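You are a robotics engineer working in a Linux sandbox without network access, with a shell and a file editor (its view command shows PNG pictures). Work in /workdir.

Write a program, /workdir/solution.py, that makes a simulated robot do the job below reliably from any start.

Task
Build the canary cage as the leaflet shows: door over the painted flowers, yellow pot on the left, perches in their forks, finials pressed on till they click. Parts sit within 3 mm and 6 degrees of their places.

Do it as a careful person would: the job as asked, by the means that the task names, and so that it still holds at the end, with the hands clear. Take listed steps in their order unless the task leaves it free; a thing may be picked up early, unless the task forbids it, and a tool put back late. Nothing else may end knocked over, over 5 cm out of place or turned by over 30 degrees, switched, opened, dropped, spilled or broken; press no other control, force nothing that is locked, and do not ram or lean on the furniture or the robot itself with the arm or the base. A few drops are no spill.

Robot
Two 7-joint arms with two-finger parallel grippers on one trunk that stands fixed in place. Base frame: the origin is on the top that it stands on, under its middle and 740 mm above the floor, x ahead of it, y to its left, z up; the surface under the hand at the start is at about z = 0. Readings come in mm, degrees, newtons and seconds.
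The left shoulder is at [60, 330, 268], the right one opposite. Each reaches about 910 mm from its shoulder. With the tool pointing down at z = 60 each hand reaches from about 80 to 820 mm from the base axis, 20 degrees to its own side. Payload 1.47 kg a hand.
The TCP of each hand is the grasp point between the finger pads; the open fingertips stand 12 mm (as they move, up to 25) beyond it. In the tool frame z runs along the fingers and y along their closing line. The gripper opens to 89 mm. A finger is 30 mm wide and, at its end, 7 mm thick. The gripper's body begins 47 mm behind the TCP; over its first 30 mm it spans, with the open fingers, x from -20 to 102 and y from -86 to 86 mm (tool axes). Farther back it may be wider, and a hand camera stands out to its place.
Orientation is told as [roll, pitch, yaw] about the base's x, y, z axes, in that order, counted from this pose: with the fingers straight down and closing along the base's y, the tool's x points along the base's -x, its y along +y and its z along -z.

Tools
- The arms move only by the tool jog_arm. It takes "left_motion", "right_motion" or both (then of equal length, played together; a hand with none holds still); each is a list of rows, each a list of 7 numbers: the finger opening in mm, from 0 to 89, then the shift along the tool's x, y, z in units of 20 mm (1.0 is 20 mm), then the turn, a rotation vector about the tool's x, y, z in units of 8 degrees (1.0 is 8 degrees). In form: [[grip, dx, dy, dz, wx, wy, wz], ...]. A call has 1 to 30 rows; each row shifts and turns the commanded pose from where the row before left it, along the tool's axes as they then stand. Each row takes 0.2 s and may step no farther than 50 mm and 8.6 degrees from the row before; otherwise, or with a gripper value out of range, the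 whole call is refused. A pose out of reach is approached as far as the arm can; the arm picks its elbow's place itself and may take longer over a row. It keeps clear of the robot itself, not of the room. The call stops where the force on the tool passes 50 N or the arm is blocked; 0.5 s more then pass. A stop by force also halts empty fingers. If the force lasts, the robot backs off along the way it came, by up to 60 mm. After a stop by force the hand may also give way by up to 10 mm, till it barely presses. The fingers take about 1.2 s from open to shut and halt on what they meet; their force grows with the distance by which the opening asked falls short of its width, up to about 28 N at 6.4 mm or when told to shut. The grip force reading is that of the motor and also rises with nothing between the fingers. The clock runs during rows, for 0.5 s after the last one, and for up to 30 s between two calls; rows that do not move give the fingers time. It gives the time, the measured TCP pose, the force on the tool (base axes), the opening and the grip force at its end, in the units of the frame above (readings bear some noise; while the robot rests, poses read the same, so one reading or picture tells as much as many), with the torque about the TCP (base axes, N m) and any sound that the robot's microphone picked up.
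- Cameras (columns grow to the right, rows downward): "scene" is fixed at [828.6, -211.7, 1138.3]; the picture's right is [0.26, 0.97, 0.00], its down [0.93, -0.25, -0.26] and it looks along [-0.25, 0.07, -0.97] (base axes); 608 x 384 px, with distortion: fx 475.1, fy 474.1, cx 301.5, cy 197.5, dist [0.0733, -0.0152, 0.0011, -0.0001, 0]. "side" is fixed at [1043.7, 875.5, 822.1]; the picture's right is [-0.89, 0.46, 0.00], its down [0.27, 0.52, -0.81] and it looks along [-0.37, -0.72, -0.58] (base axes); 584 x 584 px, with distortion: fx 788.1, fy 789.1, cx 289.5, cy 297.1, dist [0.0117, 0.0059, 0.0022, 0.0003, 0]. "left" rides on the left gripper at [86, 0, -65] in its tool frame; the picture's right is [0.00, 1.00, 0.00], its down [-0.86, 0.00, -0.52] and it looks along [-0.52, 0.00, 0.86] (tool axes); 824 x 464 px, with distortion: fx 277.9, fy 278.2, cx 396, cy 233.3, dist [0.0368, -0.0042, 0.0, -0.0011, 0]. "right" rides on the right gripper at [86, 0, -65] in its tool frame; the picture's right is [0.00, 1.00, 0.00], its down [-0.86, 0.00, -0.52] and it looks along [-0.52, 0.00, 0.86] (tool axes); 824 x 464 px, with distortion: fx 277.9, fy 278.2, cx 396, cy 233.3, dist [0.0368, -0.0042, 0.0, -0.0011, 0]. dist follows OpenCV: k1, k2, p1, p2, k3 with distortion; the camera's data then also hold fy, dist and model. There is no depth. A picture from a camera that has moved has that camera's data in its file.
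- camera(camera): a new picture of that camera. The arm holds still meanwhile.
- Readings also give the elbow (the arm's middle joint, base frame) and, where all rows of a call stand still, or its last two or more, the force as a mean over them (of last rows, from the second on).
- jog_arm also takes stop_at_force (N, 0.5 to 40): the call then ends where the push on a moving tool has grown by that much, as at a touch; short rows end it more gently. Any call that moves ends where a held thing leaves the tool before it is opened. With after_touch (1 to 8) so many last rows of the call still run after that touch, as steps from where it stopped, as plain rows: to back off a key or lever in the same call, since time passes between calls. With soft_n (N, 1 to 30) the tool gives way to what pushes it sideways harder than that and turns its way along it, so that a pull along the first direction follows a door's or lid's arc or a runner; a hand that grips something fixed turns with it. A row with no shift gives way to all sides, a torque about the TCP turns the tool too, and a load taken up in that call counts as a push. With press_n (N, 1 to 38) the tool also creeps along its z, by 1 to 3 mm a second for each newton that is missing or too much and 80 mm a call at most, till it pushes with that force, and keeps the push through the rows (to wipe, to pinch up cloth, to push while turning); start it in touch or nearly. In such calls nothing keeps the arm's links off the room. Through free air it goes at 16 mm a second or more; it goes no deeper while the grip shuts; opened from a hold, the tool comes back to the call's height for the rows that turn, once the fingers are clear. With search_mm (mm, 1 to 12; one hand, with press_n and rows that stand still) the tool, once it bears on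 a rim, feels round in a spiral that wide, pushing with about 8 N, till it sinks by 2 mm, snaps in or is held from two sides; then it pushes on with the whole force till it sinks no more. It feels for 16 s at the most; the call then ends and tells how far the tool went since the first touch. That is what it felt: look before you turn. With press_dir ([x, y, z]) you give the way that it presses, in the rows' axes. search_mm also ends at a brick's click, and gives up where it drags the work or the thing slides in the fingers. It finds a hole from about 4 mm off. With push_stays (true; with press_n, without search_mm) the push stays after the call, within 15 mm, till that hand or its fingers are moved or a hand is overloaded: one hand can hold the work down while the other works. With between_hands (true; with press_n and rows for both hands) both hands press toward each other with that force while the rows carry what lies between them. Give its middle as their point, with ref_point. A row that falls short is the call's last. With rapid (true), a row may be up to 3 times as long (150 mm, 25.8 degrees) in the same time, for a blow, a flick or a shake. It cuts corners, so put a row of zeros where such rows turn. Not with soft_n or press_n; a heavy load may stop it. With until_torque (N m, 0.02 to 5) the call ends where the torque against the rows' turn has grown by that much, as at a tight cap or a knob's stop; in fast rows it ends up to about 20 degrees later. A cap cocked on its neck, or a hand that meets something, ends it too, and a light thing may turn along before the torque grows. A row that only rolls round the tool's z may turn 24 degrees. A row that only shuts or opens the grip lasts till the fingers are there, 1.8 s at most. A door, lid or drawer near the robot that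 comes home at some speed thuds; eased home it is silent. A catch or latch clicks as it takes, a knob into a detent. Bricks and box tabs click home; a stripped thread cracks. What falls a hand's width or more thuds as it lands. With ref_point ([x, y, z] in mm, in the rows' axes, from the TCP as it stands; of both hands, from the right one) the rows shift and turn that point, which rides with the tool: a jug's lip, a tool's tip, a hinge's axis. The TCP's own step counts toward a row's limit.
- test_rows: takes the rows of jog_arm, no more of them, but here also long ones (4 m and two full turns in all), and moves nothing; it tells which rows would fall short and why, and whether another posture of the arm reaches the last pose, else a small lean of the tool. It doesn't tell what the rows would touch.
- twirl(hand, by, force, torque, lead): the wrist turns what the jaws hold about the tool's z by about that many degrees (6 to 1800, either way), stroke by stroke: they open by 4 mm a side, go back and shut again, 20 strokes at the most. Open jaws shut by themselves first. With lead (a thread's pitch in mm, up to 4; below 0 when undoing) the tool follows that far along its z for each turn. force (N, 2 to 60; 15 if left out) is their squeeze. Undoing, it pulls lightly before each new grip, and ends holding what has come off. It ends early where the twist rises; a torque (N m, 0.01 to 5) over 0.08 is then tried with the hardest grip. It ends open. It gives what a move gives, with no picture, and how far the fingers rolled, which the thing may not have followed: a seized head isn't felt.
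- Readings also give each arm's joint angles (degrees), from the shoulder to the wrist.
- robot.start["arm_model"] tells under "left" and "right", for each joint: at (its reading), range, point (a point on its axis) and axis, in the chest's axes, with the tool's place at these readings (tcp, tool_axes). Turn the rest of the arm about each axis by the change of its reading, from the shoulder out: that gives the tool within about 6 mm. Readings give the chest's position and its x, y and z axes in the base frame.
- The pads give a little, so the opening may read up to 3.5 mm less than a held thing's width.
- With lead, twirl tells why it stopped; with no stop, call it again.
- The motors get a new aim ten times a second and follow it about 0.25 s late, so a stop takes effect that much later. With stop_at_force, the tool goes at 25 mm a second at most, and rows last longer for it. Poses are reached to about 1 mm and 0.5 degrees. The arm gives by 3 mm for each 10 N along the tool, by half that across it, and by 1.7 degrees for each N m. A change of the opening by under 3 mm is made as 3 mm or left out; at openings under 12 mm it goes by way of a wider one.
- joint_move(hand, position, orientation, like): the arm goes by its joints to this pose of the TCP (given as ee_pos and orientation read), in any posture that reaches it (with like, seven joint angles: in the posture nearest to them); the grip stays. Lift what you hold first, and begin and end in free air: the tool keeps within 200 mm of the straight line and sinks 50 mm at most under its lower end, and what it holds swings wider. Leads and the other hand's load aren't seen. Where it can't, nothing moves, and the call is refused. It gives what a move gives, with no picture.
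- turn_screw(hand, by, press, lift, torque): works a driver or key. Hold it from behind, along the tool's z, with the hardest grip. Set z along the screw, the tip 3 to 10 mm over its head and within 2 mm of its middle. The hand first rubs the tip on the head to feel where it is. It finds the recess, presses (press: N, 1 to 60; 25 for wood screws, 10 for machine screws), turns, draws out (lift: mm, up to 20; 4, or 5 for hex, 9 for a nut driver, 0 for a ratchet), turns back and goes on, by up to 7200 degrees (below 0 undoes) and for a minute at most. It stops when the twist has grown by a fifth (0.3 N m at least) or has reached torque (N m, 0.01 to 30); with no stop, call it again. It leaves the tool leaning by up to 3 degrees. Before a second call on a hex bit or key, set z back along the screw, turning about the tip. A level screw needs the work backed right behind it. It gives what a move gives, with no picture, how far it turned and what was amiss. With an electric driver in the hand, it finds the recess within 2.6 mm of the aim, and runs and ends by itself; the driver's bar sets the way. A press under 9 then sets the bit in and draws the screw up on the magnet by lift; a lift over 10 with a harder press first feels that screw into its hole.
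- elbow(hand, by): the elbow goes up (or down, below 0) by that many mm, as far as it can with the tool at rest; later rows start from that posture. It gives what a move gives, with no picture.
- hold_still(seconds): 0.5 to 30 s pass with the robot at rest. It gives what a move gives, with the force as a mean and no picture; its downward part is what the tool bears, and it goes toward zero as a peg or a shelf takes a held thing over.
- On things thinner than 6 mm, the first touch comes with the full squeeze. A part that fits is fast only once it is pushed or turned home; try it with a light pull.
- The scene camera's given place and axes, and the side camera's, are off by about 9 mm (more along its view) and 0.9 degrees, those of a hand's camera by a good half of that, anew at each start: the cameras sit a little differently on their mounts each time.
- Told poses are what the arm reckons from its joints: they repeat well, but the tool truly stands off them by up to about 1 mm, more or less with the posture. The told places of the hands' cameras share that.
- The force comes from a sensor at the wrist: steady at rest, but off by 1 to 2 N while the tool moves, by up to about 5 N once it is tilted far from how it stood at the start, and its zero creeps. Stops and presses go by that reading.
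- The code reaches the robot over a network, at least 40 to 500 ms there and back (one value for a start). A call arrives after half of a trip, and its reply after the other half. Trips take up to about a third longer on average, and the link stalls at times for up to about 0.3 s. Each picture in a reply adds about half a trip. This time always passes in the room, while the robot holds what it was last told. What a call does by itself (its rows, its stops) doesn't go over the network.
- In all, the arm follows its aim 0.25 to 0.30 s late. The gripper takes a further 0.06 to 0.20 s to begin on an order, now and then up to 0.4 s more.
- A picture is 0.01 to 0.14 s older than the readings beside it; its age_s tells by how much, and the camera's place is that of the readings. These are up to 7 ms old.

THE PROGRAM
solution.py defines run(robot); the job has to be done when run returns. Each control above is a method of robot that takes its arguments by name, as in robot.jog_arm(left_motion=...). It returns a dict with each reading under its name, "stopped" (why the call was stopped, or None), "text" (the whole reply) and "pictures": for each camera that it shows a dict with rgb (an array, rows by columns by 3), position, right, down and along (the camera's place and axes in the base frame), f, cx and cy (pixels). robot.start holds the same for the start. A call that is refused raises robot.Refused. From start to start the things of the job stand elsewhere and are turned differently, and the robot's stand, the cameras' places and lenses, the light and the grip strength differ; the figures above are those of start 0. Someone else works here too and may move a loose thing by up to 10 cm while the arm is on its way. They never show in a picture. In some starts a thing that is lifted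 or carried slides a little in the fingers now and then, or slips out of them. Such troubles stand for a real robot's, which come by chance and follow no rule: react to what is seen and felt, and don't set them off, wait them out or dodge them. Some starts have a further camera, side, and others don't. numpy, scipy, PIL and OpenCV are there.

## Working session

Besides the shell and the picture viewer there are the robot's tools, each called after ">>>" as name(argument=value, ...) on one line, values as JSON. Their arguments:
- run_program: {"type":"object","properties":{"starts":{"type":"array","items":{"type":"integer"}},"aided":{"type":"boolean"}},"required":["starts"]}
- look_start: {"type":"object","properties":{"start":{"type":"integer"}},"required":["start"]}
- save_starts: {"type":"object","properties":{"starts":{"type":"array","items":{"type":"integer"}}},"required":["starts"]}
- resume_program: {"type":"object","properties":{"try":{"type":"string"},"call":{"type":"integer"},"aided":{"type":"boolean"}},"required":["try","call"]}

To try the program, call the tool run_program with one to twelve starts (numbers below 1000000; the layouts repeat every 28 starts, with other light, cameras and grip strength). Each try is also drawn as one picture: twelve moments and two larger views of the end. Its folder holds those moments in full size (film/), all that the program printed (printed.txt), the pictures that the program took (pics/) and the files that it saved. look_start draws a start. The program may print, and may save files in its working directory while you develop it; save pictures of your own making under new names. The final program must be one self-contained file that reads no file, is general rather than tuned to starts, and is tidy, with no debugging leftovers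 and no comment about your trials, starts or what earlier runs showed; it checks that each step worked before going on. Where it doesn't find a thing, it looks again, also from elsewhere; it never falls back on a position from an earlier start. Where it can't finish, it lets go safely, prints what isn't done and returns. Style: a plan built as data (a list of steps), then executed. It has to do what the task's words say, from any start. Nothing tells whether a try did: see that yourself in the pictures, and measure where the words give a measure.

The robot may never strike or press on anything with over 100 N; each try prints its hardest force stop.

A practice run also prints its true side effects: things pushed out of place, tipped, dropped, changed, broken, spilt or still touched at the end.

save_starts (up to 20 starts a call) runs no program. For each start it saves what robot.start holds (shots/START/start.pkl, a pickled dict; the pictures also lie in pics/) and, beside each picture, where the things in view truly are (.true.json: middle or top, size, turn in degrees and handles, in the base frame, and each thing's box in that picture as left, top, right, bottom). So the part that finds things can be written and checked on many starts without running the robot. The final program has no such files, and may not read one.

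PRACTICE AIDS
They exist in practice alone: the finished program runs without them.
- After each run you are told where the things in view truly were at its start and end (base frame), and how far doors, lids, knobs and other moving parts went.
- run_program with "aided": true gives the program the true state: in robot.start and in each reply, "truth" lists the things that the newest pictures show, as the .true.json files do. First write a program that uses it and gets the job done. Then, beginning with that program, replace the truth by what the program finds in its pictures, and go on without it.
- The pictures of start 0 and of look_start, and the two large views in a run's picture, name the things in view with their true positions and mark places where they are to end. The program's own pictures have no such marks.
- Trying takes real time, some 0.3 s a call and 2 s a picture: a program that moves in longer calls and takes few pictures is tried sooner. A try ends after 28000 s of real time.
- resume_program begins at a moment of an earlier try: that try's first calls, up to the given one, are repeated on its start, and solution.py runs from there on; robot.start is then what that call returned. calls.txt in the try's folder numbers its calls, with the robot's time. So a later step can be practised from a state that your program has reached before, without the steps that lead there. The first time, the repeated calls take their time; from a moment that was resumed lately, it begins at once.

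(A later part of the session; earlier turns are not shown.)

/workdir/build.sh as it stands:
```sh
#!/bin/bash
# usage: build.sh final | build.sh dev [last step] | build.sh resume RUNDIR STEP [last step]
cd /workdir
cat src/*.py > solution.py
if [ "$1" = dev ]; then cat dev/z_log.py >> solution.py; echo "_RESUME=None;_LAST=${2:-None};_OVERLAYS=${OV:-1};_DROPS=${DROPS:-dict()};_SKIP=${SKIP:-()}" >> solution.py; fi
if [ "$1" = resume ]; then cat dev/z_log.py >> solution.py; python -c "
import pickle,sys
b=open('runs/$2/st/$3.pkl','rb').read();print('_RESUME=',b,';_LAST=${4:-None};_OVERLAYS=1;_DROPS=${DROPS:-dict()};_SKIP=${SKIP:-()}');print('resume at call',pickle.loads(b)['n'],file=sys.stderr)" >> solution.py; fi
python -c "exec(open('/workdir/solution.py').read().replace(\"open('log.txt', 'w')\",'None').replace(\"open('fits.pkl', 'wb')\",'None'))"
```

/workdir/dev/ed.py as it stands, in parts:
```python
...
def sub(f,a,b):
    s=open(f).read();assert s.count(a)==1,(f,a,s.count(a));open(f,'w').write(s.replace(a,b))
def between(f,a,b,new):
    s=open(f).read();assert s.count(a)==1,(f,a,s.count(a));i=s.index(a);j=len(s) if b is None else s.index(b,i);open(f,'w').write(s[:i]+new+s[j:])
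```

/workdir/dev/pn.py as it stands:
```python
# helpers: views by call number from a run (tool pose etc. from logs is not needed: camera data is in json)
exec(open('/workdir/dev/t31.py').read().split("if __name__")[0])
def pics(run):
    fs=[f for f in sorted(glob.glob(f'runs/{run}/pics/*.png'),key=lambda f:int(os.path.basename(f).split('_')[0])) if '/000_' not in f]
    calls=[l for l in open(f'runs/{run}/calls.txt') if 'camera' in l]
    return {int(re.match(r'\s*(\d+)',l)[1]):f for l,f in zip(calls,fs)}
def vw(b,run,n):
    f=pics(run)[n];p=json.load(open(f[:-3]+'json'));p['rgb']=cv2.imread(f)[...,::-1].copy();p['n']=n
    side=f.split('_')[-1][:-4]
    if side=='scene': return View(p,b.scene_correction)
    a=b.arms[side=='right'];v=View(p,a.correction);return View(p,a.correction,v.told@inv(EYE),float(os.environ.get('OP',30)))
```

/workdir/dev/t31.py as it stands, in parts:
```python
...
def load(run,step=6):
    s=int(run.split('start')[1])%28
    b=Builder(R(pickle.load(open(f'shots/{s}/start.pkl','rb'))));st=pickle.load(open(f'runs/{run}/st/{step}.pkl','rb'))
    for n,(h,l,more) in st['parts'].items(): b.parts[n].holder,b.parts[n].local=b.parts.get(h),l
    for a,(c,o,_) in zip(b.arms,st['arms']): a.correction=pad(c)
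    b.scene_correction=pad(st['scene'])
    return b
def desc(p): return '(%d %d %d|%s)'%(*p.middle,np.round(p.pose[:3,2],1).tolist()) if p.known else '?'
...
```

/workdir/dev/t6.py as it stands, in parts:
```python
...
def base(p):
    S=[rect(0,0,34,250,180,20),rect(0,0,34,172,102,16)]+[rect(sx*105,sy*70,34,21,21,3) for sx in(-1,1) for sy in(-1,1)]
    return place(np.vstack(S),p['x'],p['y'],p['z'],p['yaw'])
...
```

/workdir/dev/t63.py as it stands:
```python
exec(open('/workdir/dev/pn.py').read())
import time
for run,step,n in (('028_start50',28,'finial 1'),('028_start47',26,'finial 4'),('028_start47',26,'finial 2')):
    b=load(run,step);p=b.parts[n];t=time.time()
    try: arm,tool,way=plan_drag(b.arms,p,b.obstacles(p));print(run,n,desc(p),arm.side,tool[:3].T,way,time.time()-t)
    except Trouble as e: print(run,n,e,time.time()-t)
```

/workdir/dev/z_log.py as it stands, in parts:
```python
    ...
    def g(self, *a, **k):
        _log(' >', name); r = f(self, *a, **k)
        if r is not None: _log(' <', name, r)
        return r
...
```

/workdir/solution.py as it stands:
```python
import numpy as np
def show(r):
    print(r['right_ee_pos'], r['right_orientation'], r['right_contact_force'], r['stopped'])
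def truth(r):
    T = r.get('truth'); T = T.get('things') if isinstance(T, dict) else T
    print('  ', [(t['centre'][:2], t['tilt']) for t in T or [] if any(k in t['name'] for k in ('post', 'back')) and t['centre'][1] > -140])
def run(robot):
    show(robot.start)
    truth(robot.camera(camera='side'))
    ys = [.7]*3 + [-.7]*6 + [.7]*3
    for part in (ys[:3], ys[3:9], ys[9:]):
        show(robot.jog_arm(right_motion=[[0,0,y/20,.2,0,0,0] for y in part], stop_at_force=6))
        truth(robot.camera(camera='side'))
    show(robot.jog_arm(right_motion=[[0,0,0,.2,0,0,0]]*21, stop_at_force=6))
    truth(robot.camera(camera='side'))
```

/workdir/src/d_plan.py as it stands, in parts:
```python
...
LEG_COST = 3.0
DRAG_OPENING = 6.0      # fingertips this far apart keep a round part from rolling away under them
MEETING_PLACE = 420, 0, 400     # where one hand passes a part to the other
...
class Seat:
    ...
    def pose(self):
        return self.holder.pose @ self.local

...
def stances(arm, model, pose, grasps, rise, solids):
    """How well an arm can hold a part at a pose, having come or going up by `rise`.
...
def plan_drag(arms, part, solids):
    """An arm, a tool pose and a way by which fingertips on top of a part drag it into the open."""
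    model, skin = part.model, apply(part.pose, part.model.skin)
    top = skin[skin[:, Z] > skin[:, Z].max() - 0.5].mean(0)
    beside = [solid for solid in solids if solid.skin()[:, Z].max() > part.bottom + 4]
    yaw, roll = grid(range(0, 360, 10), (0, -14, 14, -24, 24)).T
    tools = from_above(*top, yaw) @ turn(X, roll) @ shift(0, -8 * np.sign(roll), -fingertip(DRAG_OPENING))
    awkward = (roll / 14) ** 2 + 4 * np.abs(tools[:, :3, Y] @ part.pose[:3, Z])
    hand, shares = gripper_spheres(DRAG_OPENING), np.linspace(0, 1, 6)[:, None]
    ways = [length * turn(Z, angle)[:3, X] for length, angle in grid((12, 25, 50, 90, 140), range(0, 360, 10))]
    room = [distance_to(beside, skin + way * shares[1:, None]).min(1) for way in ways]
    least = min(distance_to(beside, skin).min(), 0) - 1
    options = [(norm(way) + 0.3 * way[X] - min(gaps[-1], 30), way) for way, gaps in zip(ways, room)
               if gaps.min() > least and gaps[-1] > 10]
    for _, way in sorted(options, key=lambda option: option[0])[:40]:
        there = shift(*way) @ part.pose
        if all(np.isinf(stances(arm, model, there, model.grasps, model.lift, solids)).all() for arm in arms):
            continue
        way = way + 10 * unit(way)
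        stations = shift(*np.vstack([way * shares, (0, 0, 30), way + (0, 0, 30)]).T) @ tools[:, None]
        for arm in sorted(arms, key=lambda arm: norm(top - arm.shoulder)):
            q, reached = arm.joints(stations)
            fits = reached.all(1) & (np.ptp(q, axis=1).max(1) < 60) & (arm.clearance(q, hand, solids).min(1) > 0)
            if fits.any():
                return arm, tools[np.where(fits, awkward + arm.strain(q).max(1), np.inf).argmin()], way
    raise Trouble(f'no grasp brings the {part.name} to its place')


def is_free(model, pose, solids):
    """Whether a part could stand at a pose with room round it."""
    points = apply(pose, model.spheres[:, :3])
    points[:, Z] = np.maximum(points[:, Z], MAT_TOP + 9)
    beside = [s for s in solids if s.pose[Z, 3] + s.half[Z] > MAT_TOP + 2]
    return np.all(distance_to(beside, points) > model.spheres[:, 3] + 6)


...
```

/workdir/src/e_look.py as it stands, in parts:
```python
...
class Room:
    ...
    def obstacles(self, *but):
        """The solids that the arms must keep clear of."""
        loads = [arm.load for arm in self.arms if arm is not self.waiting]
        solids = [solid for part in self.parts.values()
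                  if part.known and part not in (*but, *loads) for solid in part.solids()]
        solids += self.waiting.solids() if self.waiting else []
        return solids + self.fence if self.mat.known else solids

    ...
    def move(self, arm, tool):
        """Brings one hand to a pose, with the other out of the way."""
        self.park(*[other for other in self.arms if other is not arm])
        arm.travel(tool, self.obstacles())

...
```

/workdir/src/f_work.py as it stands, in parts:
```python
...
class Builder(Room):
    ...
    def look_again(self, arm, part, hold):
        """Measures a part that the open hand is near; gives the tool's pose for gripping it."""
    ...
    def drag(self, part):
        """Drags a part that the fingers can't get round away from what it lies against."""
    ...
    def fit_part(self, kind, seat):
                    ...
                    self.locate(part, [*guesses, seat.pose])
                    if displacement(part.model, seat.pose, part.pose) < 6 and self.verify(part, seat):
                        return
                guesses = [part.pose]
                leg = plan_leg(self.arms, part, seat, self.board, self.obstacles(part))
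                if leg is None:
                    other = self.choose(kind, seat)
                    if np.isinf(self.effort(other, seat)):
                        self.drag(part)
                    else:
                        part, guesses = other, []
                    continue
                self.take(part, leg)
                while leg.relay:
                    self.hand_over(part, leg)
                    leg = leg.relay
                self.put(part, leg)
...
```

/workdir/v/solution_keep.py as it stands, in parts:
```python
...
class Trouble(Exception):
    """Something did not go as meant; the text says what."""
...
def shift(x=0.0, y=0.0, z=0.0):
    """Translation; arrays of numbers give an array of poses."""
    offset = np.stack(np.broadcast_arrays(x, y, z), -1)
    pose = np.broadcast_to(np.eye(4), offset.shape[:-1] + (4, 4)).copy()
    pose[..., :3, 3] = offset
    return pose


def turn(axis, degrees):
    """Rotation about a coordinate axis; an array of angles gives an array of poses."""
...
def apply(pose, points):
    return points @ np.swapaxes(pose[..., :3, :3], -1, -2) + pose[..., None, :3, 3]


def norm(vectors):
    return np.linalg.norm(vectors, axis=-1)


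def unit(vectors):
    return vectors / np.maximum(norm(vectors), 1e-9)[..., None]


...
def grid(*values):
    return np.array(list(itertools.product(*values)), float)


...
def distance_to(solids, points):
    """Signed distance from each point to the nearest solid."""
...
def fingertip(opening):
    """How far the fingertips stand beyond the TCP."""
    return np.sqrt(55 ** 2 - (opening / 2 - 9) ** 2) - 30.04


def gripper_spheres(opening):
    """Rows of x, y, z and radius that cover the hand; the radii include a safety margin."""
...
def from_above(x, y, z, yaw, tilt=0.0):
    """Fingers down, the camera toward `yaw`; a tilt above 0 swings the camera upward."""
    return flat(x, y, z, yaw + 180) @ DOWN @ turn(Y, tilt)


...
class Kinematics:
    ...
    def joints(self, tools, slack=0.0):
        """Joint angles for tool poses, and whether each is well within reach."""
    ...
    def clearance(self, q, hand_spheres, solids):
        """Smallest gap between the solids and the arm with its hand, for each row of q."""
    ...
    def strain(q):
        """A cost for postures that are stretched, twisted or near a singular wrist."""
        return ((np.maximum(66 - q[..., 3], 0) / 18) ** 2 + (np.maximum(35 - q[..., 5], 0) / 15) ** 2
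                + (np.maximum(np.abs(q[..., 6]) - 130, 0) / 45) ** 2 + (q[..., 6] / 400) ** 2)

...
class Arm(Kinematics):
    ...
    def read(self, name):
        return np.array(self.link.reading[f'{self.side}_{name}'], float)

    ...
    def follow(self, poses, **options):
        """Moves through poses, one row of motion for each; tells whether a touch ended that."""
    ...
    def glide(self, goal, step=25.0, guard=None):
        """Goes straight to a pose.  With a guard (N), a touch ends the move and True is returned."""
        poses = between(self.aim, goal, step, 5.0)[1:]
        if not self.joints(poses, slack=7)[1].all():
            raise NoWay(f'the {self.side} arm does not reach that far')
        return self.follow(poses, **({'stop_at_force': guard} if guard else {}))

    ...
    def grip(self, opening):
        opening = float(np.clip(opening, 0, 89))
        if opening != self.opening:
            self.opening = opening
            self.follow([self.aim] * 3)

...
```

```bash
cd /workdir; cat > dev/t64.py <<'E'
exec(open('/workdir/dev/pn.py').read())
import time
b=load('028_start47',26);part=b.parts['finial 2'];solids=b.obstacles(part);arms=b.arms
print(desc(part),part.bottom, part.pose)
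print('base',b.base.pose,'mat',b.mat.pose)
model, skin = part.model, apply(part.pose, part.model.skin)
beside = [solid for solid in solids if solid.skin()[:, Z].max() > part.bottom + 4]
shares=np.linspace(0, 1, 6)[:, None]
print('least',distance_to(beside, skin).min())
for L in (12,25,50,90,140):
  for a in range(0,360,10):
    way=L*turn(Z,a)[:3,X];g=distance_to(beside, skin + way * shares[1:, None]).min(1)
    if g.min()>-2: print(L,a,g)
E
python dev/t64.py; ./build.sh resume 028_start50 28
```

```text
(584 -313 9|[1.0, 0.1, -0.0]) 0.3711614589010601 [[   0.      0.13    0.99  569.13]
 [   0.     -0.99    0.13 -315.79]
 [   1.     -0.     -0.      9.39]
 [   0.      0.      0.      1.  ]]
base [[  -0.17    0.99   -0.    614.62]
 [  -0.99   -0.17    0.01 -173.37]
 [   0.01    0.      1.      1.75]
 [   0.      0.      0.      1.  ]] mat [[  -1.      0.      0.    570.94]
 [  -0.     -1.      0.   -465.64]
 [   0.      0.      1.      0.48]
 [   0.      0.      0.      1.  ]]
least 0.9041748
12 0 [0.9 0.9 0.9 0.9 0.9]
12 10 [1.32 1.74 2.15 2.57 2.98]
12 20 [1.72 2.54 3.36 4.18 3.21]
12 30 [2.1  3.3  4.5  3.03 1.49]
12 40 [2.45 3.99 3.68 1.84 0.01]
12 50 [ 2.74  4.58  2.95  0.88 -1.2 ]
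12 110 [ 3.16  5.02  2.93  0.85 -1.23]
12 120 [ 2.98  5.06  3.65  1.81 -0.03]
12 130 [2.74 4.58 4.54 2.99 1.44]
12 140 [2.45 3.99 5.53 4.36 3.15]
12 150 [2.1  3.31 4.51 5.71 5.04]
12 160 [1.73 2.55 3.37 4.19 5.01]
12 170 [1.32 1.74 2.16 2.57 2.99]
12 180 [0.9  0.91 0.91 0.91 0.91]
12 190 [ 0.49  0.07 -0.34 -0.76 -1.18]
12 350 [ 0.49  0.07 -0.35 -0.77 -1.18]
25 0 [0.9 0.9 0.9 0.9 0.9]
25 10 [1.77 2.64 3.5  2.39 0.69]
25 150 [3.41 5.73 4.01 2.29 0.56]
25 160 [2.62 4.33 6.04 5.65 4.77]
25 170 [1.77 2.64 3.51 4.38 5.25]
25 180 [0.91 0.91 0.91 0.91 0.91]
50 0 [0.9  0.9  0.89 0.89 0.63]
50 160 [4.33 5.65 3.89 2.13 0.36]
50 170 [2.64 4.38 6.12 7.86 9.04]
50 180 [0.91 0.91 0.91 0.92 0.92]
90 170 [4.04 7.17 9.03 8.98 8.93]
90 180 [0.91 0.92 0.92 0.93 0.93]
140 170 [ 5.77  9.03  8.95 19.58 25.26]
140 180 [0.91 0.92 0.93 0.94 0.95]resume at call 948
```

```bash
cd /workdir; cat dev/ed.py; python - <<'E'
exec(open('dev/ed.py').read())
sub(D,"""    yaw, roll = grid(range(0, 360, 10), (0, -14, 14, -24, 24)).T
    tools = from_above(*top, yaw) @ turn(X, roll) @ shift(0, -8 * np.sign(roll), -fingertip(DRAG_OPENING))
    awkward = (roll / 14) ** 2 + 4 * np.abs(tools[:, :3, Y] @ part.pose[:3, Z])
""","""    yaw, pitch, roll = grid(range(0, 360, 10), (0, -15, -30, 15), (0, -14, 14, -26, 26, -38, 38)).T
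    tip = shift(12 * np.sign(pitch), -8 * np.sign(roll), -fingertip(DRAG_OPENING))
    tools = from_above(*top, yaw, pitch) @ turn(X, roll) @ tip
    awkward = (roll / 14) ** 2 + (pitch / 14) ** 2 + 4 * np.abs(tools[:, :3, Y] @ part.pose[:3, Z])
""")
E
./build.sh dev; python dev/t63.py; python - <<'E'
exec(open('/workdir/dev/pn.py').read())
for p in (15,-15):
  T=from_above(0,0,0,0,p); print(p,apply(T,np.array([[12,0,0],[-12,0,0],[86,0,-65]])))
for r in (14,-14):
  T=from_above(0,0,0,0,0)@turn(X,r); print(r,apply(T,np.array([[0,8,0],[0,-8,0]])))
E
```

```text
A,B,C,D,E_,F=['/workdir/src/%s.py'%n for n in('a_models','b_vision','c_arm','d_plan','e_look','f_work')]
def sub(f,a,b):
    s=open(f).read();assert s.count(a)==1,(f,a,s.count(a));open(f,'w').write(s.replace(a,b))
def between(f,a,b,new):
    s=open(f).read();assert s.count(a)==1,(f,a,s.count(a));i=s.index(a);j=len(s) if b is None else s.index(b,i);open(f,'w').write(s[:i]+new+s[j:])
028_start50 finial 1 (589 -590 9|[-0.9, -0.5, -0.0]) right [[   0.87    0.5     0.  ]
 [   0.5    -0.87    0.  ]
 [   0.      0.     -1.  ]
 [ 595.56 -586.91   42.81]] [-17.5  -30.31   0.  ] 1.384963035583496
028_start47 finial 4 (627 -625 9|[-0.4, -0.9, -0.0]) right [[   0.34    0.94    0.  ]
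 [   0.94   -0.34    0.  ]
 [   0.      0.     -1.  ]
 [ 630.63 -619.25   43.  ]] [-11.97 -32.89   0.  ] 1.265909194946289
028_start47 finial 2 (584 -313 9|[1.0, 0.1, -0.0]) right [[   0.97   -0.      0.26]
 [   0.11   -0.9    -0.42]
 [   0.23    0.44   -0.87]
 [ 582.53 -318.32   46.26]] [-147.72   26.05    0.  ] 1.4725911617279053
15 [[ 11.59  -0.     3.11]
 [-11.59   0.    -3.11]
 [ 66.25  -0.    85.04]]
-15 [[ 11.59  -0.    -3.11]
 [-11.59   0.     3.11]
 [ 99.89  -0.    40.53]]
14 [[-0.   -7.76 -1.94]
 [ 0.    7.76  1.94]]
-14 [[-0.   -7.76  1.94]
 [ 0.    7.76 -1.94]]
```

```bash
cd /workdir; ./build.sh resume 028_start50 28
```

```text
resume at call 948
```

>>> resume_program(try="028_start50", call=948)

```text
start 50: the program ran to its end; ended at 1981 s after 122 calls; force stops 0; side effects: none; picture: runs/031_start50/film.png
truly, at the start (base frame, mm): cage base middle [582.0, -142.0, 17.0], turned -174.0 degrees; floor tray middle [697.0, -378.0, 23.0], turned -85.0 degrees; cage roof middle [482.0, -418.0, 65.0], turned 85.0 degrees; corner post middle [436.0, 250.0, 106.0], turned 93.0 degrees; corner post middle [491.0, 252.0, 106.0], turned 93.0 degrees; corner post middle [546.0, 255.0, 106.0], turned 93.0 degrees; corner post middle [601.0, 258.0, 106.0], turned 93.0 degrees; door panel middle [583.0, 99.0, 84.0], turned 93.0 degrees; back panel middle [540.0, 96.0, 84.0], turned -87.0 degrees; end panel middle [482.0, 129.0, 84.0], turned 93.0 degrees; end panel middle [434.0, 126.0, 84.0], turned 93.0 degrees; perch middle [640.0, 71.0, 28.0], turned 93.0 degrees; perch middle [683.0, 73.0, 28.0], turned 93.0 degrees; seed pot middle [639.0, 186.0, 29.0], turned 93.0 degrees; water pot middle [778.0, 271.0, 17.0], turned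 -90.0 degrees; finial middle [682.0, -511.0, 29.0], turned 85.0 degrees
truly, at the end (base frame, mm): cage base middle [546.0, -155.0, 17.0], turned -173.0 degrees; floor tray middle [546.0, -156.0, 33.0], turned 6.0 degrees; cage roof middle [546.0, -154.0, 226.0], turned -174.0 degrees; corner post middle [642.0, -73.0, 102.0], turned -173.0 degrees; corner post middle [658.0, -212.0, 102.0], turned 97.0 degrees; corner post middle [449.0, -237.0, 102.0], turned 6.0 degrees; corner post middle [433.0, -98.0, 102.0], turned -83.0 degrees; door panel middle [538.0, -91.0, 104.0], turned -173.0 degrees; back panel middle [553.0, -218.0, 104.0], turned 7.0 degrees; end panel middle [441.0, -167.0, 104.0], turned 97.0 degrees; end panel middle [650.0, -143.0, 104.0], turned 97.0 degrees; perch middle [590.0, -149.0, 109.0], turned 97.0 degrees; perch middle [501.0, -161.0, 109.0], turned 97.0 degrees; seed pot middle [600.0, -149.0, 43.0], turned -87.0 degrees; water pot middle [491.0, -162.0, 43.0], turned -14.0 degrees; finial middle [433.0, -98.0, 197.0], turned 76.0 degrees
built 1070 calls 353 s
```

```bash
cd /workdir; cut -c1-170 runs/031_start50/log.txt | head -90
```

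```text
== 28 finial put on  call 948  real 0
 > locate
   #949 t1749 joi r [ 559.6 -393.4  200.9] w0.0 F[ 0.8 -0.5 -0.7] j3=1   
   #950 t1751 joi r [ 572.1 -602.4  107.2] w0.0 F[ 0.7 -0.1 -0.6] j3=0   
   #953 t1755 joi r [ 579.1 -585.6  107.3] w0.0 F[ 0.6 -0.3 -0.6] j3=-1   
   #954 t1757 joi r [ 585.4 -567.4  106.7] w0.0 F[ 0.5 -0.3 -0.5] j3=-1   
  fit inspect<g mat pics[952, 956] sup 0.89 n150 d[-0.8  0.2  0.1 -0.1 -0.   0. ] -> (552.7 -423.9 0.1|174.9|[-0.0, 0.0, 1.0]) 0.2s 
  recognise finial pics[952, 956] r15 0.96/0.65/137(602.5 -583.3 9.2|27.3|[-0.89, -0.46, 0.0]) 0.96/0.64/135(602.6 -583.4 9.7|27.2|[-0.89, -0.46, 0.01]) 0.64/0.30/136(585
 LEG finial 1 None 0.6s
 LEG finial 1 None 0.6s
   #957 t1765 jog r3 [ 585.3 -567.7  106.7] w6.1 F[ 0.5 -0.4 -0.6] j3=-1   
   #958 t1767 joi r [ 590.6 -577.8   89.7] w6.1 F[ 0.6  0.1 -0.6] j3=-0   
   #959 t1769 joi r [ 594.5 -587.4   72.9] w6.1 F[ 0.6 -0.1 -0.5] j3=0   
  fit look_again<drag finial pics[961] sup 0.63 n62 d[ 0.1 -0.4  0.   0.  -0.1  0.5] -> (602.6 -583.6 9.3|27.6|[-0.88, -0.47, 0.0]) 0.1s 
   #962 t1773 jog r5 [ 595.3 -587.6   50.6] w6.1 F[ 0.3 -0.1 -0.6] j3=0 {'stop_at_force': 6.0}  
   #963 t1775 jog r8 [ 595.7 -587.8   40.7] w6.1 F[ 0.3 -0.2 -0.1] j3=0 {'stop_at_force': 3.0} stopped in row 8 (right hand): the force on the tool changed by as much as 
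   #964 t1779 jog r14 [ 579.  -617.7   39.3] w6.1 F[0.3 1.1 4.7] j3=0 {'press_n': 6.0}  
   #965 t1781 jog r6 [ 577.5 -617.7   66.3] w6.1 F[ 0.5 -0.1 -0.7] j3=0   
 > locate
   #966 t1783 joi r [ 549.5 -629.2  106.9] w6.1 F[ 0.7 -0.2 -0.9] j3=-2   
   #969 t1786 joi r [ 509.5 -595.9  309.3] w6.1 F[ 0.8 -0.3 -0.5] j3=-6   
   #970 t1788 joi r [ 395.7 -522.2  482.4] w6.1 F[ 0.6 -0.3 -0.6] j3=-0   
   #971 t1790 joi r [ 529.3 -588.3  314.6] w6.1 F[ 0.6 -0.2 -0.6] j3=-0   
   #972 t1792 joi r [ 591.7 -613.8  106.4] w6.1 F[ 0.7 -0.3 -0.3] j3=-2   
  fit inspect<g mat pics[968, 974] sup 0.91 n108 d[ 0.5  0.6  0.1 -0.1  0.1 -0.1] -> (553.2 -423.4 0.1|174.8|[0.0, 0.0, 1.0]) 0.2s 
  recognise finial pics[968, 974] r15 0.91/0.62/135(611.2 -597.5 9.2|-156.9|[-0.92, -0.39, -0.0]) 0.84/0.61/134(611.3 -597.5 9.6|16.9|[-0.92, -0.39, 0.01]) 0.73/0.51/73(6
   #975 t1802 joi r [ 605.9 -551.9   93.4] w6.1 F[ 0.5  0.1 -0.5] j3=-1   
   #978 t1806 joi r [ 594.3 -604.5  109.3] w6.1 F[ 0.5 -0.1 -0.8] j3=-0   
  fit inspect<g mat pics[977, 980] sup 0.95 n149 d[-0.1  0.4  0.1 -0.1  0.   0.1] -> (553.2 -423.0 0.1|174.9|[0.0, 0.0, 1.0]) 0.2s 
  recognise finial pics[977, 980] r15 0.94/0.65/115(611.3 -596.8 8.8|23.3|[-0.92, -0.4, 0.03]) 0.89/0.67/115(611.2 -596.8 8.2|17.1|[-0.92, -0.4, 0.06]) 0.89/0.67/115(611.
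 LEG finial 1 right rest c12.5 at[21. -0.  6.] z[-1.0, 0.0, -0.0] (611.3 -596.8 8.8|23.3|[-0.92, -0.4, 0.03])>(455.1 13.4 23.7|-64.0|[-1.0, -0.05, 0.0]) 7.0s
 > take
   #981 t1823 joi r [ 547.2 -562.3  309.8] w6.1 F[ 0.8 -0.1 -0.7] j3=3   
   #982 t1825 joi r [ 401.7 -511.9  481.9] w6.1 F[ 0.4 -0.3 -0.3] j3=3   
   #983 t1826 joi r [ 542.7 -577.7  306.7] w6.1 F[ 0.9  0.  -0.4] j3=3   
   #984 t1828 joi r [ 608.  -598.2   84.5] w6.1 F[ 0.5  0.  -0.4] j3=0   
   #985 t1830 jog r3 [ 607.9 -598.3   84.6] w28.1 F[ 0.4  0.  -0.3] j3=0   
  fit look_again<seize finial pics[987] sup 0.64 n70 d[-0.6 -1.4 -0.1  0.1 -0.2  0.5] -> (610.7 -598.0 8.8|23.8|[-0.91, -0.41, 0.02]) 0.1s 
   #988 t1833 jog r1 [ 606.6 -599.5   84.7] w28.1 F[ 0.3  0.  -0.6] j3=0   
   #989 t1835 jog r7 [ 605.7 -599.5   51.9] w28.1 F[ 0.6 -0.1 -0.4] j3=0 {'stop_at_force': 6.0}  
  fit look_again<seize finial pics[991] sup 0.65 n70 d[-0.5 -0.1 -0.2  0.1 -0.2 -1. ] -> (610.3 -598.4 8.7|22.0|[-0.92, -0.39, 0.02]) 0.1s 
   #992 t1838 jog r1 [ 605.5 -600.5   52. ] w28.1 F[ 0.3 -0.3 -0.6] j3=0   
   #993 t1839 jog r3 [ 605.3 -600.7   39. ] w28.1 F[ 0.3 -0.1 -0.3] j3=0 {'stop_at_force': 6.0}  
   #994 t1841 jog r5 [ 605.3 -600.6   30. ] w28.1 F[ 0.6 -0.1 -0.1] j3=0 {'stop_at_force': 6.0}  
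  fit look_again<seize finial pics[996] sup 0.62 n60 d[-0.   0.  -0.1  0.  -0.1  0.9] -> (610.2 -598.2 8.6|24.0|[-0.91, -0.41, 0.02]) 0.1s 
   #997 t1845 jog r3 [ 605.2 -600.5   29.9] w16.8 F[ 0.3 -0.1 -0.3] j3=0   
   #998 t1847 jog r5 [ 605.  -600.7   70.3] w16.8 F[ 0.5 -0.3 -0.6] j3=0   
 > put
 > aim
   #999 t1849 jog r4 [ 603.9 -600.5  190. ] w16.8 F[ 0.3  0.  -0.8] j3=0   
   #1000 t1851 joi r [ 574.8 -416.9  355.1] w16.8 F[ 0.3 -0.1 -0.5] j3=5   
   #1001 t1853 joi r [ 445.1 -278.5  481.8] w16.8 F[ 0.4 -0.1 -0.6] j3=0   
   #1002 t1856 joi r [ 498.2 -130.6  343.7] w16.8 F[ 0.2 -0.1 -0.5] j3=10   
   #1003 t1857 joi r [448.8  12.9 189.9] w16.8 F[ 0.2 -0.3 -0.6] j3=1   
   #1004 t1858 jog r3 [449.   12.9 104.5] w16.8 F[ 0.4  0.  -0.7] j3=2   
   #1005 t1860 jog r6 [448.6  13.   74.4] w16.8 F[ 0.5 -0.1 -0.3] j3=2 {'stop_at_force': 4.5}  
  fit measure_load1<seen finial pics[1007] sup 0.49 n32 d[-0.  -0.1  0.2  0.1  0.6  0.3] -> (454.6 13.6 53.4|-149.1|[-1.0, -0.04, -0.01]) 0.1s 
  fit measure_load2<seen finial pics[1007] sup 0.54 n32 d[-0.8 -0.1  0.8  0.1  2.1  0.5] -> (453.9 13.5 52.9|-168.2|[-1.0, -0.04, -0.04]) 0.1s 
  fit measure_load8<seen finial pics[1007] sup 0.57 n42 d[-0.6 -0.5 -0.7  0.9  8.1 -1.2] -> (454.6 14.2 55.1|-167.9|[-0.99, -0.07, -0.14]) 0.1s 
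   #1008 t1863 jog r1 [448.8  13.3  74.7] w16.8 F[ 0.1  0.  -0.2] j3=2 {'stop_at_force': 4.5}  
 < aim True
 > lower
   #1009 t1865 jog r6 [448.7  13.1  53.9] w16.8 F[ 0.3 -0.4 -0.5] j3=2 {'stop_at_force': 12.0}  
   #1010 t1867 jog r6 [448.7  13.4  46.9] w16.8 F[ 0.4 -0.1 -0.3] j3=2 {'stop_at_force': 6.0}  
 < lower True
   #1011 t1869 jog r3 [448.6  13.4  46.9] w27.5 F[ 0.5 -0.1 -0.4] j3=2   
   #1012 t1871 jog r5 [449.3  13.3 101.5] w27.5 F[ 0.4 -0.2 -0.5] j3=2   
 > locate
   #1013 t1873 jog r2 [448.6  13.2 141.6] w27.5 F[ 0.5 -0.1 -0.5] j3=2   
   #1014 t1876 joi r [ 507.5 -126.   319.5] w27.5 F[ 0.2  0.  -0.7] j3=-5   
   #1015 t1877 joi r [ 443.9 -279.9  482.6] w27.5 F[ 0.6  0.4 -0.6] j3=1   
   #1016 t1880 joi r [ 320.6 -459.1  430.1] w27.5 F[ 0.4  0.  -0.3] j3=-0   
   #1017 t1882 joi l [475.4 278.  291.5] w20.0 F[-0.4 -2.3 -2.1] j3=1   
   #1018 t1884 joi l [418.5  20.5 121.1] w20.0 F[ 0.  -2.2 -2.5] j3=2   
   #1021 t1888 joi l [424.9  24.2 304.7] w20.0 F[-0.4 -2.5 -2.5] j3=3   
   #1022 t1889 joi l [360.7  85.5 482.4] w20.0 F[-0.4 -2.3 -2.4] j3=3   
   #1023 t1892 joi l [442.6  28.2 307.7] w20.0 F[-0.5 -2.5 -2.3] j3=2   
   #1024 t1893 joi l [456.3  27.5 120.8] w20.0 F[-0.8 -2.4 -2.6] j3=4   
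  fit inspect<g mat pics[1020, 1026] sup 0.00 n0 d[-0.  0.  0.  0.  0.  0.] -> (553.2 -423.0 0.0|174.9|[0.0, 0.0, 1.0]) 0.0s 
  recognise finial pics[1020, 1026] r15 1.05/0.73/148(454.5 13.9 23.2|3.4|[-1.0, -0.06, 0.0]) 1.05/0.73/149(454.5 13.8 23.8|49.2|[-1.0, -0.06, 0.0]) 0.71/0.38/57(449.8 13
 LEG finial 1 right final c8.0 at[-20.5   0.   23.8] z[0.71, -0.0, -0.71] (454.5 13.9 23.2|-176.6|[-1.0, -0.06, 0.0])>(658.4 -211.8 183.8|96.6|[0.0, 0.0, 1.0]) 7.0s
 > take
   #1027 t1905 joi l [488.  290.8 297.2] w20.0 F[-0.8 -2.  -2.5] j3=-1   
   #1028 t1908 joi l [320.7 459.9 429.5] w20.0 F[-0.8 -2.3 -2.2] j3=-1   
   #1029 t1910 joi r [ 396.1 -366.4  462. ] w27.5 F[ 0.3 -0.4 -0.5] j3=-0   
   #1030 t1911 joi r [ 435.2 -234.5  482.1] w27.5 F[ 0.3 -0.4 -0.6] j3=0   
   #1031 t1914 joi r [ 519.7 -167.4  341.6] w27.5 F[ 0.6 -0.5 -0.8] j3=0   
   #1032 t1916 joi r [391.9   9.9 163.2] w27.5 F[ 0.7 -0.2 -0.5] j3=12   
   #1033 t1917 jog r3 [392.3  10.6  82.9] w27.5 F[ 0.3 -0.8 -0.3] j3=12   
  fit look_again<seize finial pics[1035] sup 0.44 n37 d[ 0.3  1.1 -0.  -0.   0.1 -0.4] -> (454.8 15.0 23.1|2.9|[-1.0, -0.05, 0.0]) 0.1s 
```

```bash
cd /workdir; ./build.sh resume 028_start47 26
```

```text
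resume at call 1143
```

```bash
cd /workdir; python - <<'E'
exec(open('dev/ed.py').read())
between(D,'def plan_drag(','def is_free(','''def drag_ways(part, solids):
    """Ways along the table that bring a round part into the open; the best come first.

    With each comes the point that the fingertips set out from, and how far they have to go.
    They roll the part from above where they can, and else push it from behind.
    """
    skin, axis = apply(part.pose, part.model.skin), part.pose[:3, Z]
    top = skin[skin[:, Z] > skin[:, Z].max() - 0.5].mean(0)
    beside = [solid for solid in solids if solid.skin()[:, Z].max() > part.bottom + 4]
    least, options = min(distance_to(beside, skin).min(), 0) - 1, []
    for length, angle in grid((15, 30, 50, 90, 140), range(0, 360, 10)):
        heading = turn(Z, angle)[:3, X]
        gaps = distance_to(beside, skin + np.linspace(0.2, 1, 5)[:, None, None] * length * heading).min(1)
        if gaps.min() > least and gaps[-1] > 10:
            cost = length * (1 + 0.3 * heading[X]) - min(gaps[-1], 30)
            behind = np.r_[top[:2], part.bottom + 5] + (np.min((skin - top) @ heading) - 18) * heading
            options.append((cost + 10, length * heading, behind, length + 14))
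            if max(abs(axis @ heading), abs(axis[Z])) < 0.2:
                options.append((cost, length * heading, top, length + 5))
    return [option[1:] for option in sorted(options, key=lambda option: option[0])]


def plan_drag(arms, part, solids):
    """An arm, a tool pose and its stroke that bring a round part to where it can be gripped."""
    model, hand = part.model, gripper_spheres(DRAG_OPENING)
    yaw, pitch, roll = grid(range(0, 360, 10), (0, -15, -30, 15), (0, -14, 14, -26, 26, -38, 38)).T
    tips = shift(12 * np.sign(pitch), -8 * np.sign(roll), -fingertip(DRAG_OPENING))
    tilts = from_above(0, 0, 0, yaw, pitch) @ turn(X, roll) @ tips
    awkward = (roll / 14) ** 2 + (pitch / 14) ** 2 + 4 * np.abs(tilts[:, :3, Y] @ part.pose[:3, Z])
    for way, start, length in drag_ways(part, solids)[:60] if model.round and part.holder is None else ():
        there, stroke = shift(*way) @ part.pose, length * unit(way)
        if all(np.isinf(stances(arm, model, there, model.grasps, model.lift, solids)).all() for arm in arms):
            continue
        path = start + np.vstack([np.linspace(0 * stroke, stroke, 6), (0, 0, 30), stroke + (0, 0, 30)])
        for arm in sorted(arms, key=lambda arm: norm(start - arm.shoulder)):
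            q, reached = arm.joints(shift(*path.T) @ tilts[:, None])
            fits = reached.all(1) & (np.ptp(q, axis=1).max(1) < 60)
            fits[fits] = arm.clearance(q[fits], hand, solids).min(1) > 0
            if fits.any():
                best = np.where(fits, awkward + arm.strain(q).max(1), np.inf).argmin()
                return arm, shift(*start) @ tilts[best], stroke
    raise Trouble(f'no grasp brings the {part.name} to its place')


''')
between(F,'    def drag(self','    def draw_base_near','''    def drag(self, part):
        """Drags a part that the fingers can't get round away from what it lies against."""
        arm, tool, stroke = plan_drag(self.arms, part, self.obstacles(part))
        arm.grip(DRAG_OPENING)
        self.move(arm, shift(z=30) @ tool)
        arm.glide(shift(z=8) @ tool, 5, TOUCH)
        arm.glide(shift(z=-4) @ tool, 1.5, GRAZE)
        path = between(arm.aim, shift(*stroke) @ arm.aim, max(3, norm(stroke) / 26), 5)
        arm.follow([arm.aim] * 3 + list(path), press_n=TOUCH, press_dir=(-tool[Z, :3]).tolist())
        arm.glide(shift(z=30) @ arm.aim, 5)
        part.pose = shift(*stroke) @ part.pose

''')
E
./build.sh dev; python dev/t63.py; ./build.sh resume 028_start47 26
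```

```text
028_start50 finial 1 (589 -590 9|[-0.9, -0.5, -0.0]) right [[   0.87    0.5     0.  ]
 [   0.5    -0.87    0.  ]
 [   0.      0.     -1.  ]
 [ 595.56 -586.91   42.81]] [  6.84 -18.79   0.  ] 1.2944161891937256
028_start47 finial 4 (627 -625 9|[-0.4, -0.9, -0.0]) right [[  -0.34   -0.94    0.  ]
 [  -0.94    0.34    0.  ]
 [   0.      0.     -1.  ]
 [ 630.63 -619.25   43.  ]] [ 30.31 -17.5    0.  ] 16.630623817443848
028_start47 finial 2 no grasp brings the finial 2 to its place 1.5469579696655273resume at call 1143
```

```bash
cd /workdir; python - <<'E'
exec(open('dev/ed.py').read())
between(D,'def drag_ways(','def is_free(','''def rolling_ways(part, solids):
    """Ways along which a round, lying part can be rolled into the open; the best come first."""
    skin, axis = apply(part.pose, part.model.skin), part.pose[:3, Z]
    beside = [solid for solid in solids if solid.skin()[:, Z].max() > part.bottom + 4]
    least, options = min(distance_to(beside, skin).min(), 0) - 1, []
    for length in (20, -20, 35, -35, 60, -60) if part.model.round and abs(axis[Z]) < 0.3 else ():
        way = length * unit(np.cross(axis, (0, 0, 1)))
        gaps = distance_to(beside, skin + np.linspace(0.2, 1, 5)[:, None, None] * way).min(1)
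        if gaps.min() > least:
            options.append((abs(length) + 0.3 * way[X] - 2 * min(gaps[-1], 16), way))
    return [way for _, way in sorted(options, key=lambda option: option[0])]


def plan_roll(arms, part, solids):
    """An arm, a tool pose and a way by which fingertips roll a part to where it can be gripped."""
    model, hand = part.model, gripper_spheres(ROLL_OPENING)
    skin = apply(part.pose, model.skin)
    yaw, pitch, roll = grid(range(0, 360, 10), (0, -15, -30, 15), (0, -12, 12)).T
    tools = (from_above(*skin[skin[:, Z] > skin[:, Z].max() - 0.5].mean(0), yaw, pitch) @ turn(X, roll)
             @ shift(12 * np.sign(pitch), 0, -fingertip(ROLL_OPENING) - np.abs(roll) / 6))
    awkward = (roll / 12) ** 2 + (pitch / 15) ** 2 + 8 * np.abs(tools[:, :3, Y] @ part.pose[:3, Z])
    for way in rolling_ways(part, solids):
        there = shift(*way) @ part.pose
        if all(np.isinf(stances(arm, model, there, model.grasps, model.lift, solids)).all() for arm in arms):
            continue
        path = np.vstack([np.linspace(0 * way, way, 4), (0, 0, 30), way + (0, 0, 30)])
        for arm in sorted(arms, key=lambda arm: norm(part.middle - arm.shoulder)):
            q, reached = arm.joints(shift(*path.T) @ tools[:, None])
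            fits = reached.all(1) & (np.ptp(q, axis=1).max(1) < 60) & (arm.clearance(q, hand, solids).min(1) > 0)
            if fits.any():
                return arm, tools[np.where(fits, awkward + arm.strain(q).max(1), np.inf).argmin()], way
    raise Trouble(f'no grasp brings the {part.name} to its place')


''')
sub(D,"DRAG_OPENING = 6.0      # fingertips this far apart keep a round part from rolling away under them","ROLL_OPENING = 6.0      # fingertips this far apart keep a round part from getting away under them")
between(F,'    def drag(self','    def draw_base_near','''    def roll_out(self, part):
        """Rolls a part that the fingers can't get round away from what it lies against."""
        arm, tool, way = plan_roll(self.arms, part, self.obstacles(part))
        arm.grip(ROLL_OPENING)
        self.move(arm, shift(z=30) @ tool)
        tool = self.look_again(arm, part, inv(part.pose) @ tool)
        arm.glide(shift(z=8) @ tool, 5, TOUCH)
        arm.glide(shift(z=-5) @ tool, 1.5, GRAZE)
        path = between(arm.aim, shift(*way) @ arm.aim, 3, 5)
        arm.follow([arm.aim] * 3 + list(path), press_n=TOUCH, press_dir=(-tool[Z, :3]).tolist())
        arm.glide(shift(z=30) @ arm.aim, 5)
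        part.pose = shift(*way) @ part.pose

''')
sub(F,"self.drag(part)","self.roll_out(part)")
E
sed -i 's/plan_drag/plan_roll/' dev/t63.py
./build.sh dev; python dev/t63.py; ./build.sh resume 028_start47 26
```

```text
028_start50 finial 1 (589 -590 9|[-0.9, -0.5, -0.0]) right [[   0.87    0.5     0.  ]
 [   0.5    -0.87    0.  ]
 [   0.      0.     -1.  ]
 [ 595.56 -586.91   42.81]] [  9.09 -17.81  -0.  ] 0.5894267559051514
028_start47 finial 4 (627 -625 9|[-0.4, -0.9, -0.0]) right [[  -0.34   -0.94    0.  ]
 [  -0.94    0.34    0.  ]
 [   0.      0.     -1.  ]
 [ 630.63 -619.25   43.  ]] [ 31.85 -14.5   -0.  ] 0.48737597465515137
028_start47 finial 2 no grasp brings the finial 2 to its place 0.021189451217651367resume at call 1143
```

>>> resume_program(try="028_start47", call=1143)

```text
start 47: the program ran to its end; ended at 2427 s after 84 calls; force stops 0; side effects: none; picture: runs/032_start47/film.png
truly, at the start (base frame, mm): cage base middle [613.0, -172.0, 17.0], turned -100.0 degrees; floor tray middle [678.0, -417.0, 23.0], turned 90.0 degrees; cage roof middle [498.0, -465.0, 65.0], turned 90.0 degrees; corner post middle [430.0, 253.0, 106.0], turned 90.0 degrees; corner post middle [485.0, 253.0, 106.0], turned 90.0 degrees; corner post middle [540.0, 253.0, 106.0], turned 90.0 degrees; corner post middle [595.0, 253.0, 106.0], turned 90.0 degrees; door panel middle [570.0, 95.0, 84.0], turned 90.0 degrees; back panel middle [527.0, 95.0, 84.0], turned -90.0 degrees; end panel middle [470.0, 130.0, 84.0], turned 90.0 degrees; end panel middle [422.0, 130.0, 84.0], turned 90.0 degrees; perch middle [625.0, 65.0, 28.0], turned 90.0 degrees; perch middle [668.0, 65.0, 28.0], turned 90.0 degrees; seed pot middle [711.0,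 97.0, 29.0], turned -69.0 degrees; water pot middle [744.0, 320.0, 18.0], turned 161.0 degrees; finial middle [688.0, -534.0, 23.0], turned 134.0 degrees
truly, at the end (base frame, mm): cage base middle [613.0, -172.0, 17.0], turned -100.0 degrees; floor tray middle [613.0, -172.0, 33.0], turned -100.0 degrees; cage roof middle [613.0, -171.0, 226.0], turned -99.0 degrees; corner post middle [526.0, -264.0, 102.0], turned -10.0 degrees; corner post middle [664.0, -287.0, 102.0], turned 80.0 degrees; corner post middle [700.0, -80.0, 102.0], turned 170.0 degrees; corner post middle [562.0, -56.0, 102.0], turned -100.0 degrees; door panel middle [549.0, -161.0, 104.0], turned -100.0 degrees; back panel middle [675.0, -183.0, 104.0], turned 80.0 degrees; end panel middle [595.0, -275.0, 104.0], turned -10.0 degrees; end panel middle [631.0, -68.0, 104.0], turned -10.0 degrees; perch middle [621.0, -129.0, 109.0], turned -10.0 degrees; perch middle [606.0, -216.0, 109.0], turned -10.0 degrees; seed pot middle [622.0, -118.0, 43.0], turned -146.0 degrees; water pot middle [604.0, -226.0, 43.0], turned 102.0 degrees; finial middle [526.0, -264.0, 197.0], turned -104.0 degrees
Stopped at finial put on : no grasp brings the finial 2 to its place
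```

```bash
cd /workdir; grep -v "^   #" runs/032_start47/log.txt | cut -c1-170 | head -60; grep -n "press_n" runs/032_start47/log.txt | cut -c1-150
```

```text
== 26 finial put on  call 1143  real 0
 LEG finial 2 None 0.8s
 LEG finial 4 None 0.7s
 > locate
  fit inspect<g mat pics[1149, 1153] sup 0.79 n97 d[ 0.6 -0.6  0.4 -0.   0.  -0. ] -> (571.5 -466.2 0.4|180.0|[0.0, 0.0, 1.0]) 0.2s 
  recognise finial pics[1149, 1153] r15 0.83/0.59/123(569.2 -315.5 9.3|7.6|[0.99, 0.13, -0.0]) 0.83/0.58/124(569.1 -315.8 10.3|7.6|[0.99, 0.13, -0.01]) 0.81/0.58/130(569.
 LEG finial 2 None 0.6s
 LEG finial 2 None 0.7s
 LEG finial 4 None 0.7s
 LEG finial 2 None 0.7s
 !! Trouble no grasp brings the finial 2 to its place
 > locate
  fit inspect<g mat pics[1157, 1161] sup 0.92 n97 d[ 1.6  0.3  0.2 -0.1  0.  -0. ] -> (573.2 -465.9 0.2|180.0|[0.0, 0.0, 1.0]) 0.1s 
  recognise finial pics[1157, 1161] r15 0.78/0.55/124(569.2 -315.9 10.3|7.6|[0.99, 0.13, -0.01]) 0.78/0.55/125(569.2 -315.8 10.3|7.5|[0.99, 0.13, -0.01]) 0.76/0.55/125(56
 LEG finial 2 None 0.7s
 LEG finial 2 None 0.6s
 LEG finial 4 None 0.6s
 LEG finial 2 None 0.6s
 !! Trouble no grasp brings the finial 2 to its place
 > locate
  fit inspect<g mat pics[1165, 1169] sup 0.89 n99 d[ 0.6  0.1  0.1 -0.   0.   0. ] -> (573.7 -465.8 0.1|180.0|[0.0, 0.0, 1.0]) 0.2s 
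  recognise finial pics[1165, 1169] r15 0.83/0.59/123(569.3 -315.4 9.3|7.1|[0.99, 0.12, -0.0]) 0.82/0.57/125(569.3 -316.0 10.9|7.7|[0.99, 0.13, -0.02]) 0.82/0.56/126(569.
 LEG finial 2 None 0.6s
 LEG finial 2 None 0.7s
 LEG finial 4 None 0.6s
 LEG finial 2 None 0.7s
 !! Trouble no grasp brings the finial 2 to its place
 > locate
  fit inspect<g mat pics[1173, 1177] sup 0.92 n98 d[-0.  -0.1  0.1 -0.1  0.  -0. ] -> (573.7 -465.9 0.1|179.9|[0.0, 0.0, 1.0]) 0.2s 
  recognise finial pics[1173, 1177] r15 0.84/0.60/127(569.1 -315.8 10.2|7.4|[0.99, 0.13, -0.01]) 0.84/0.59/127(569.1 -315.8 10.2|7.4|[0.99, 0.13, -0.01]) 0.84/0.58/125(56
 LEG finial 2 None 0.7s
 LEG finial 2 None 0.7s
 LEG finial 4 None 0.7s
 LEG finial 2 None 0.7s
 !! Trouble no grasp brings the finial 2 to its place
 > locate
  fit inspect<g mat pics[1181, 1185] sup 0.92 n98 d[ 0.1  0.   0.1 -0.1  0.   0. ] -> (573.8 -465.8 0.1|180.0|[0.0, 0.0, 1.0]) 0.2s 
  recognise finial pics[1181, 1185] r15 0.83/0.57/125(569.0 -316.2 11.1|7.4|[0.99, 0.13, -0.02]) 0.83/0.58/123(568.9 -315.4 9.3|6.7|[0.99, 0.12, -0.0]) 0.82/0.57/126(569.
 LEG finial 2 None 0.7s
 LEG finial 2 None 0.7s
 LEG finial 4 None 0.7s
 LEG finial 2 None 0.7s
 !! Trouble no grasp brings the finial 2 to its place
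 > locate
  fit inspect<g mat pics[1189, 1193] sup 0.75 n98 d[-1.7 -0.6  0.3 -0.   0.   0. ] -> (572.0 -466.5 0.3|180.0|[0.0, 0.0, 1.0]) 0.2s 
  recognise finial pics[1189, 1193] r15 0.85/0.57/129(569.0 -316.2 11.3|7.4|[0.99, 0.13, -0.03]) 0.84/0.56/127(569.0 -316.2 11.3|7.4|[0.99, 0.13, -0.03]) 0.83/0.58/126(56
 LEG finial 2 None 0.6s
 LEG finial 2 None 0.7s
 LEG finial 4 None 0.7s
 LEG finial 2 None 0.7s
 !! Trouble no grasp brings the finial 2 to its place
 > locate
  fit inspect<g mat pics[1197, 1201] sup 0.79 n98 d[-0.1  0.2  0.4 -0.   0.   0. ] -> (572.0 -466.2 0.4|-180.0|[0.0, 0.0, 1.0]) 0.2s 
  recognise finial pics[1197, 1201] r15 0.83/0.60/128(569.0 -315.4 9.4|7.3|[0.99, 0.13, -0.0]) 0.81/0.58/129(569.0 -316.4 11.8|7.6|[0.99, 0.14, -0.03]) 0.81/0.58/127(569.
 LEG finial 2 None 0.6s
 LEG finial 2 None 0.6s
 LEG finial 4 None 0.6s
 LEG finial 2 None 0.6s
 !! Trouble no grasp brings the finial 2 to its place
 > locate
```

```bash
cd /workdir; python - <<'E'
import pickle,numpy as np,os
st=pickle.load(open('runs/028_start47/st/26.pkl','rb'))
h,l,m=st['parts']['finial 2'];st['parts']['finial 2']=('base',np.linalg.inv(st['parts']['base'][1])@l,m)
pickle.dump(st,open('runs/028_start47/st/126.pkl','wb'))
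E
./build.sh resume 028_start47 126 28
```

```text
resume at call 1143
```

>>> resume_program(try="028_start47", call=1143)

```text
start 47: the program ran to its end; ended at 2413 s after 128 calls; force stops 0; side effects: none; picture: runs/033_start47/film.png
truly, at the start (base frame, mm): cage base middle [613.0, -172.0, 17.0], turned -100.0 degrees; floor tray middle [678.0, -417.0, 23.0], turned 90.0 degrees; cage roof middle [498.0, -465.0, 65.0], turned 90.0 degrees; corner post middle [430.0, 253.0, 106.0], turned 90.0 degrees; corner post middle [485.0, 253.0, 106.0], turned 90.0 degrees; corner post middle [540.0, 253.0, 106.0], turned 90.0 degrees; corner post middle [595.0, 253.0, 106.0], turned 90.0 degrees; door panel middle [570.0, 95.0, 84.0], turned 90.0 degrees; back panel middle [527.0, 95.0, 84.0], turned -90.0 degrees; end panel middle [470.0, 130.0, 84.0], turned 90.0 degrees; end panel middle [422.0, 130.0, 84.0], turned 90.0 degrees; perch middle [625.0, 65.0, 28.0], turned 90.0 degrees; perch middle [668.0, 65.0, 28.0], turned 90.0 degrees; seed pot middle [711.0, 97.0, 29.0], turned -69.0 degrees; water pot middle [744.0, 320.0, 18.0], turned 161.0 degrees; finial middle [688.0, -534.0, 23.0], turned 134.0 degrees
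truly, at the end (base frame, mm): cage base middle [613.0, -172.0, 17.0], turned -100.0 degrees; floor tray middle [613.0, -172.0, 33.0], turned -100.0 degrees; cage roof middle [613.0, -171.0, 226.0], turned -99.0 degrees; corner post middle [526.0, -264.0, 102.0], turned -9.0 degrees; corner post middle [664.0, -287.0, 102.0], turned 80.0 degrees; corner post middle [700.0, -80.0, 102.0], turned 170.0 degrees; corner post middle [562.0, -56.0, 102.0], turned -100.0 degrees; door panel middle [549.0, -161.0, 104.0], turned -100.0 degrees; back panel middle [675.0, -182.0, 104.0], turned 80.0 degrees; end panel middle [595.0, -276.0, 104.0], turned -10.0 degrees; end panel middle [631.0, -68.0, 104.0], turned -10.0 degrees; perch middle [621.0, -128.0, 109.0], turned -10.0 degrees; perch middle [606.0, -215.0, 109.0], turned -10.0 degrees; seed pot middle [622.0, -118.0, 43.0], turned -146.0 degrees; water pot middle [604.0, -226.0, 43.0], turned 102.0 degrees; finial middle [526.0, -264.0, 197.0], turned -104.0 degrees
built 1271 calls 225 s
```

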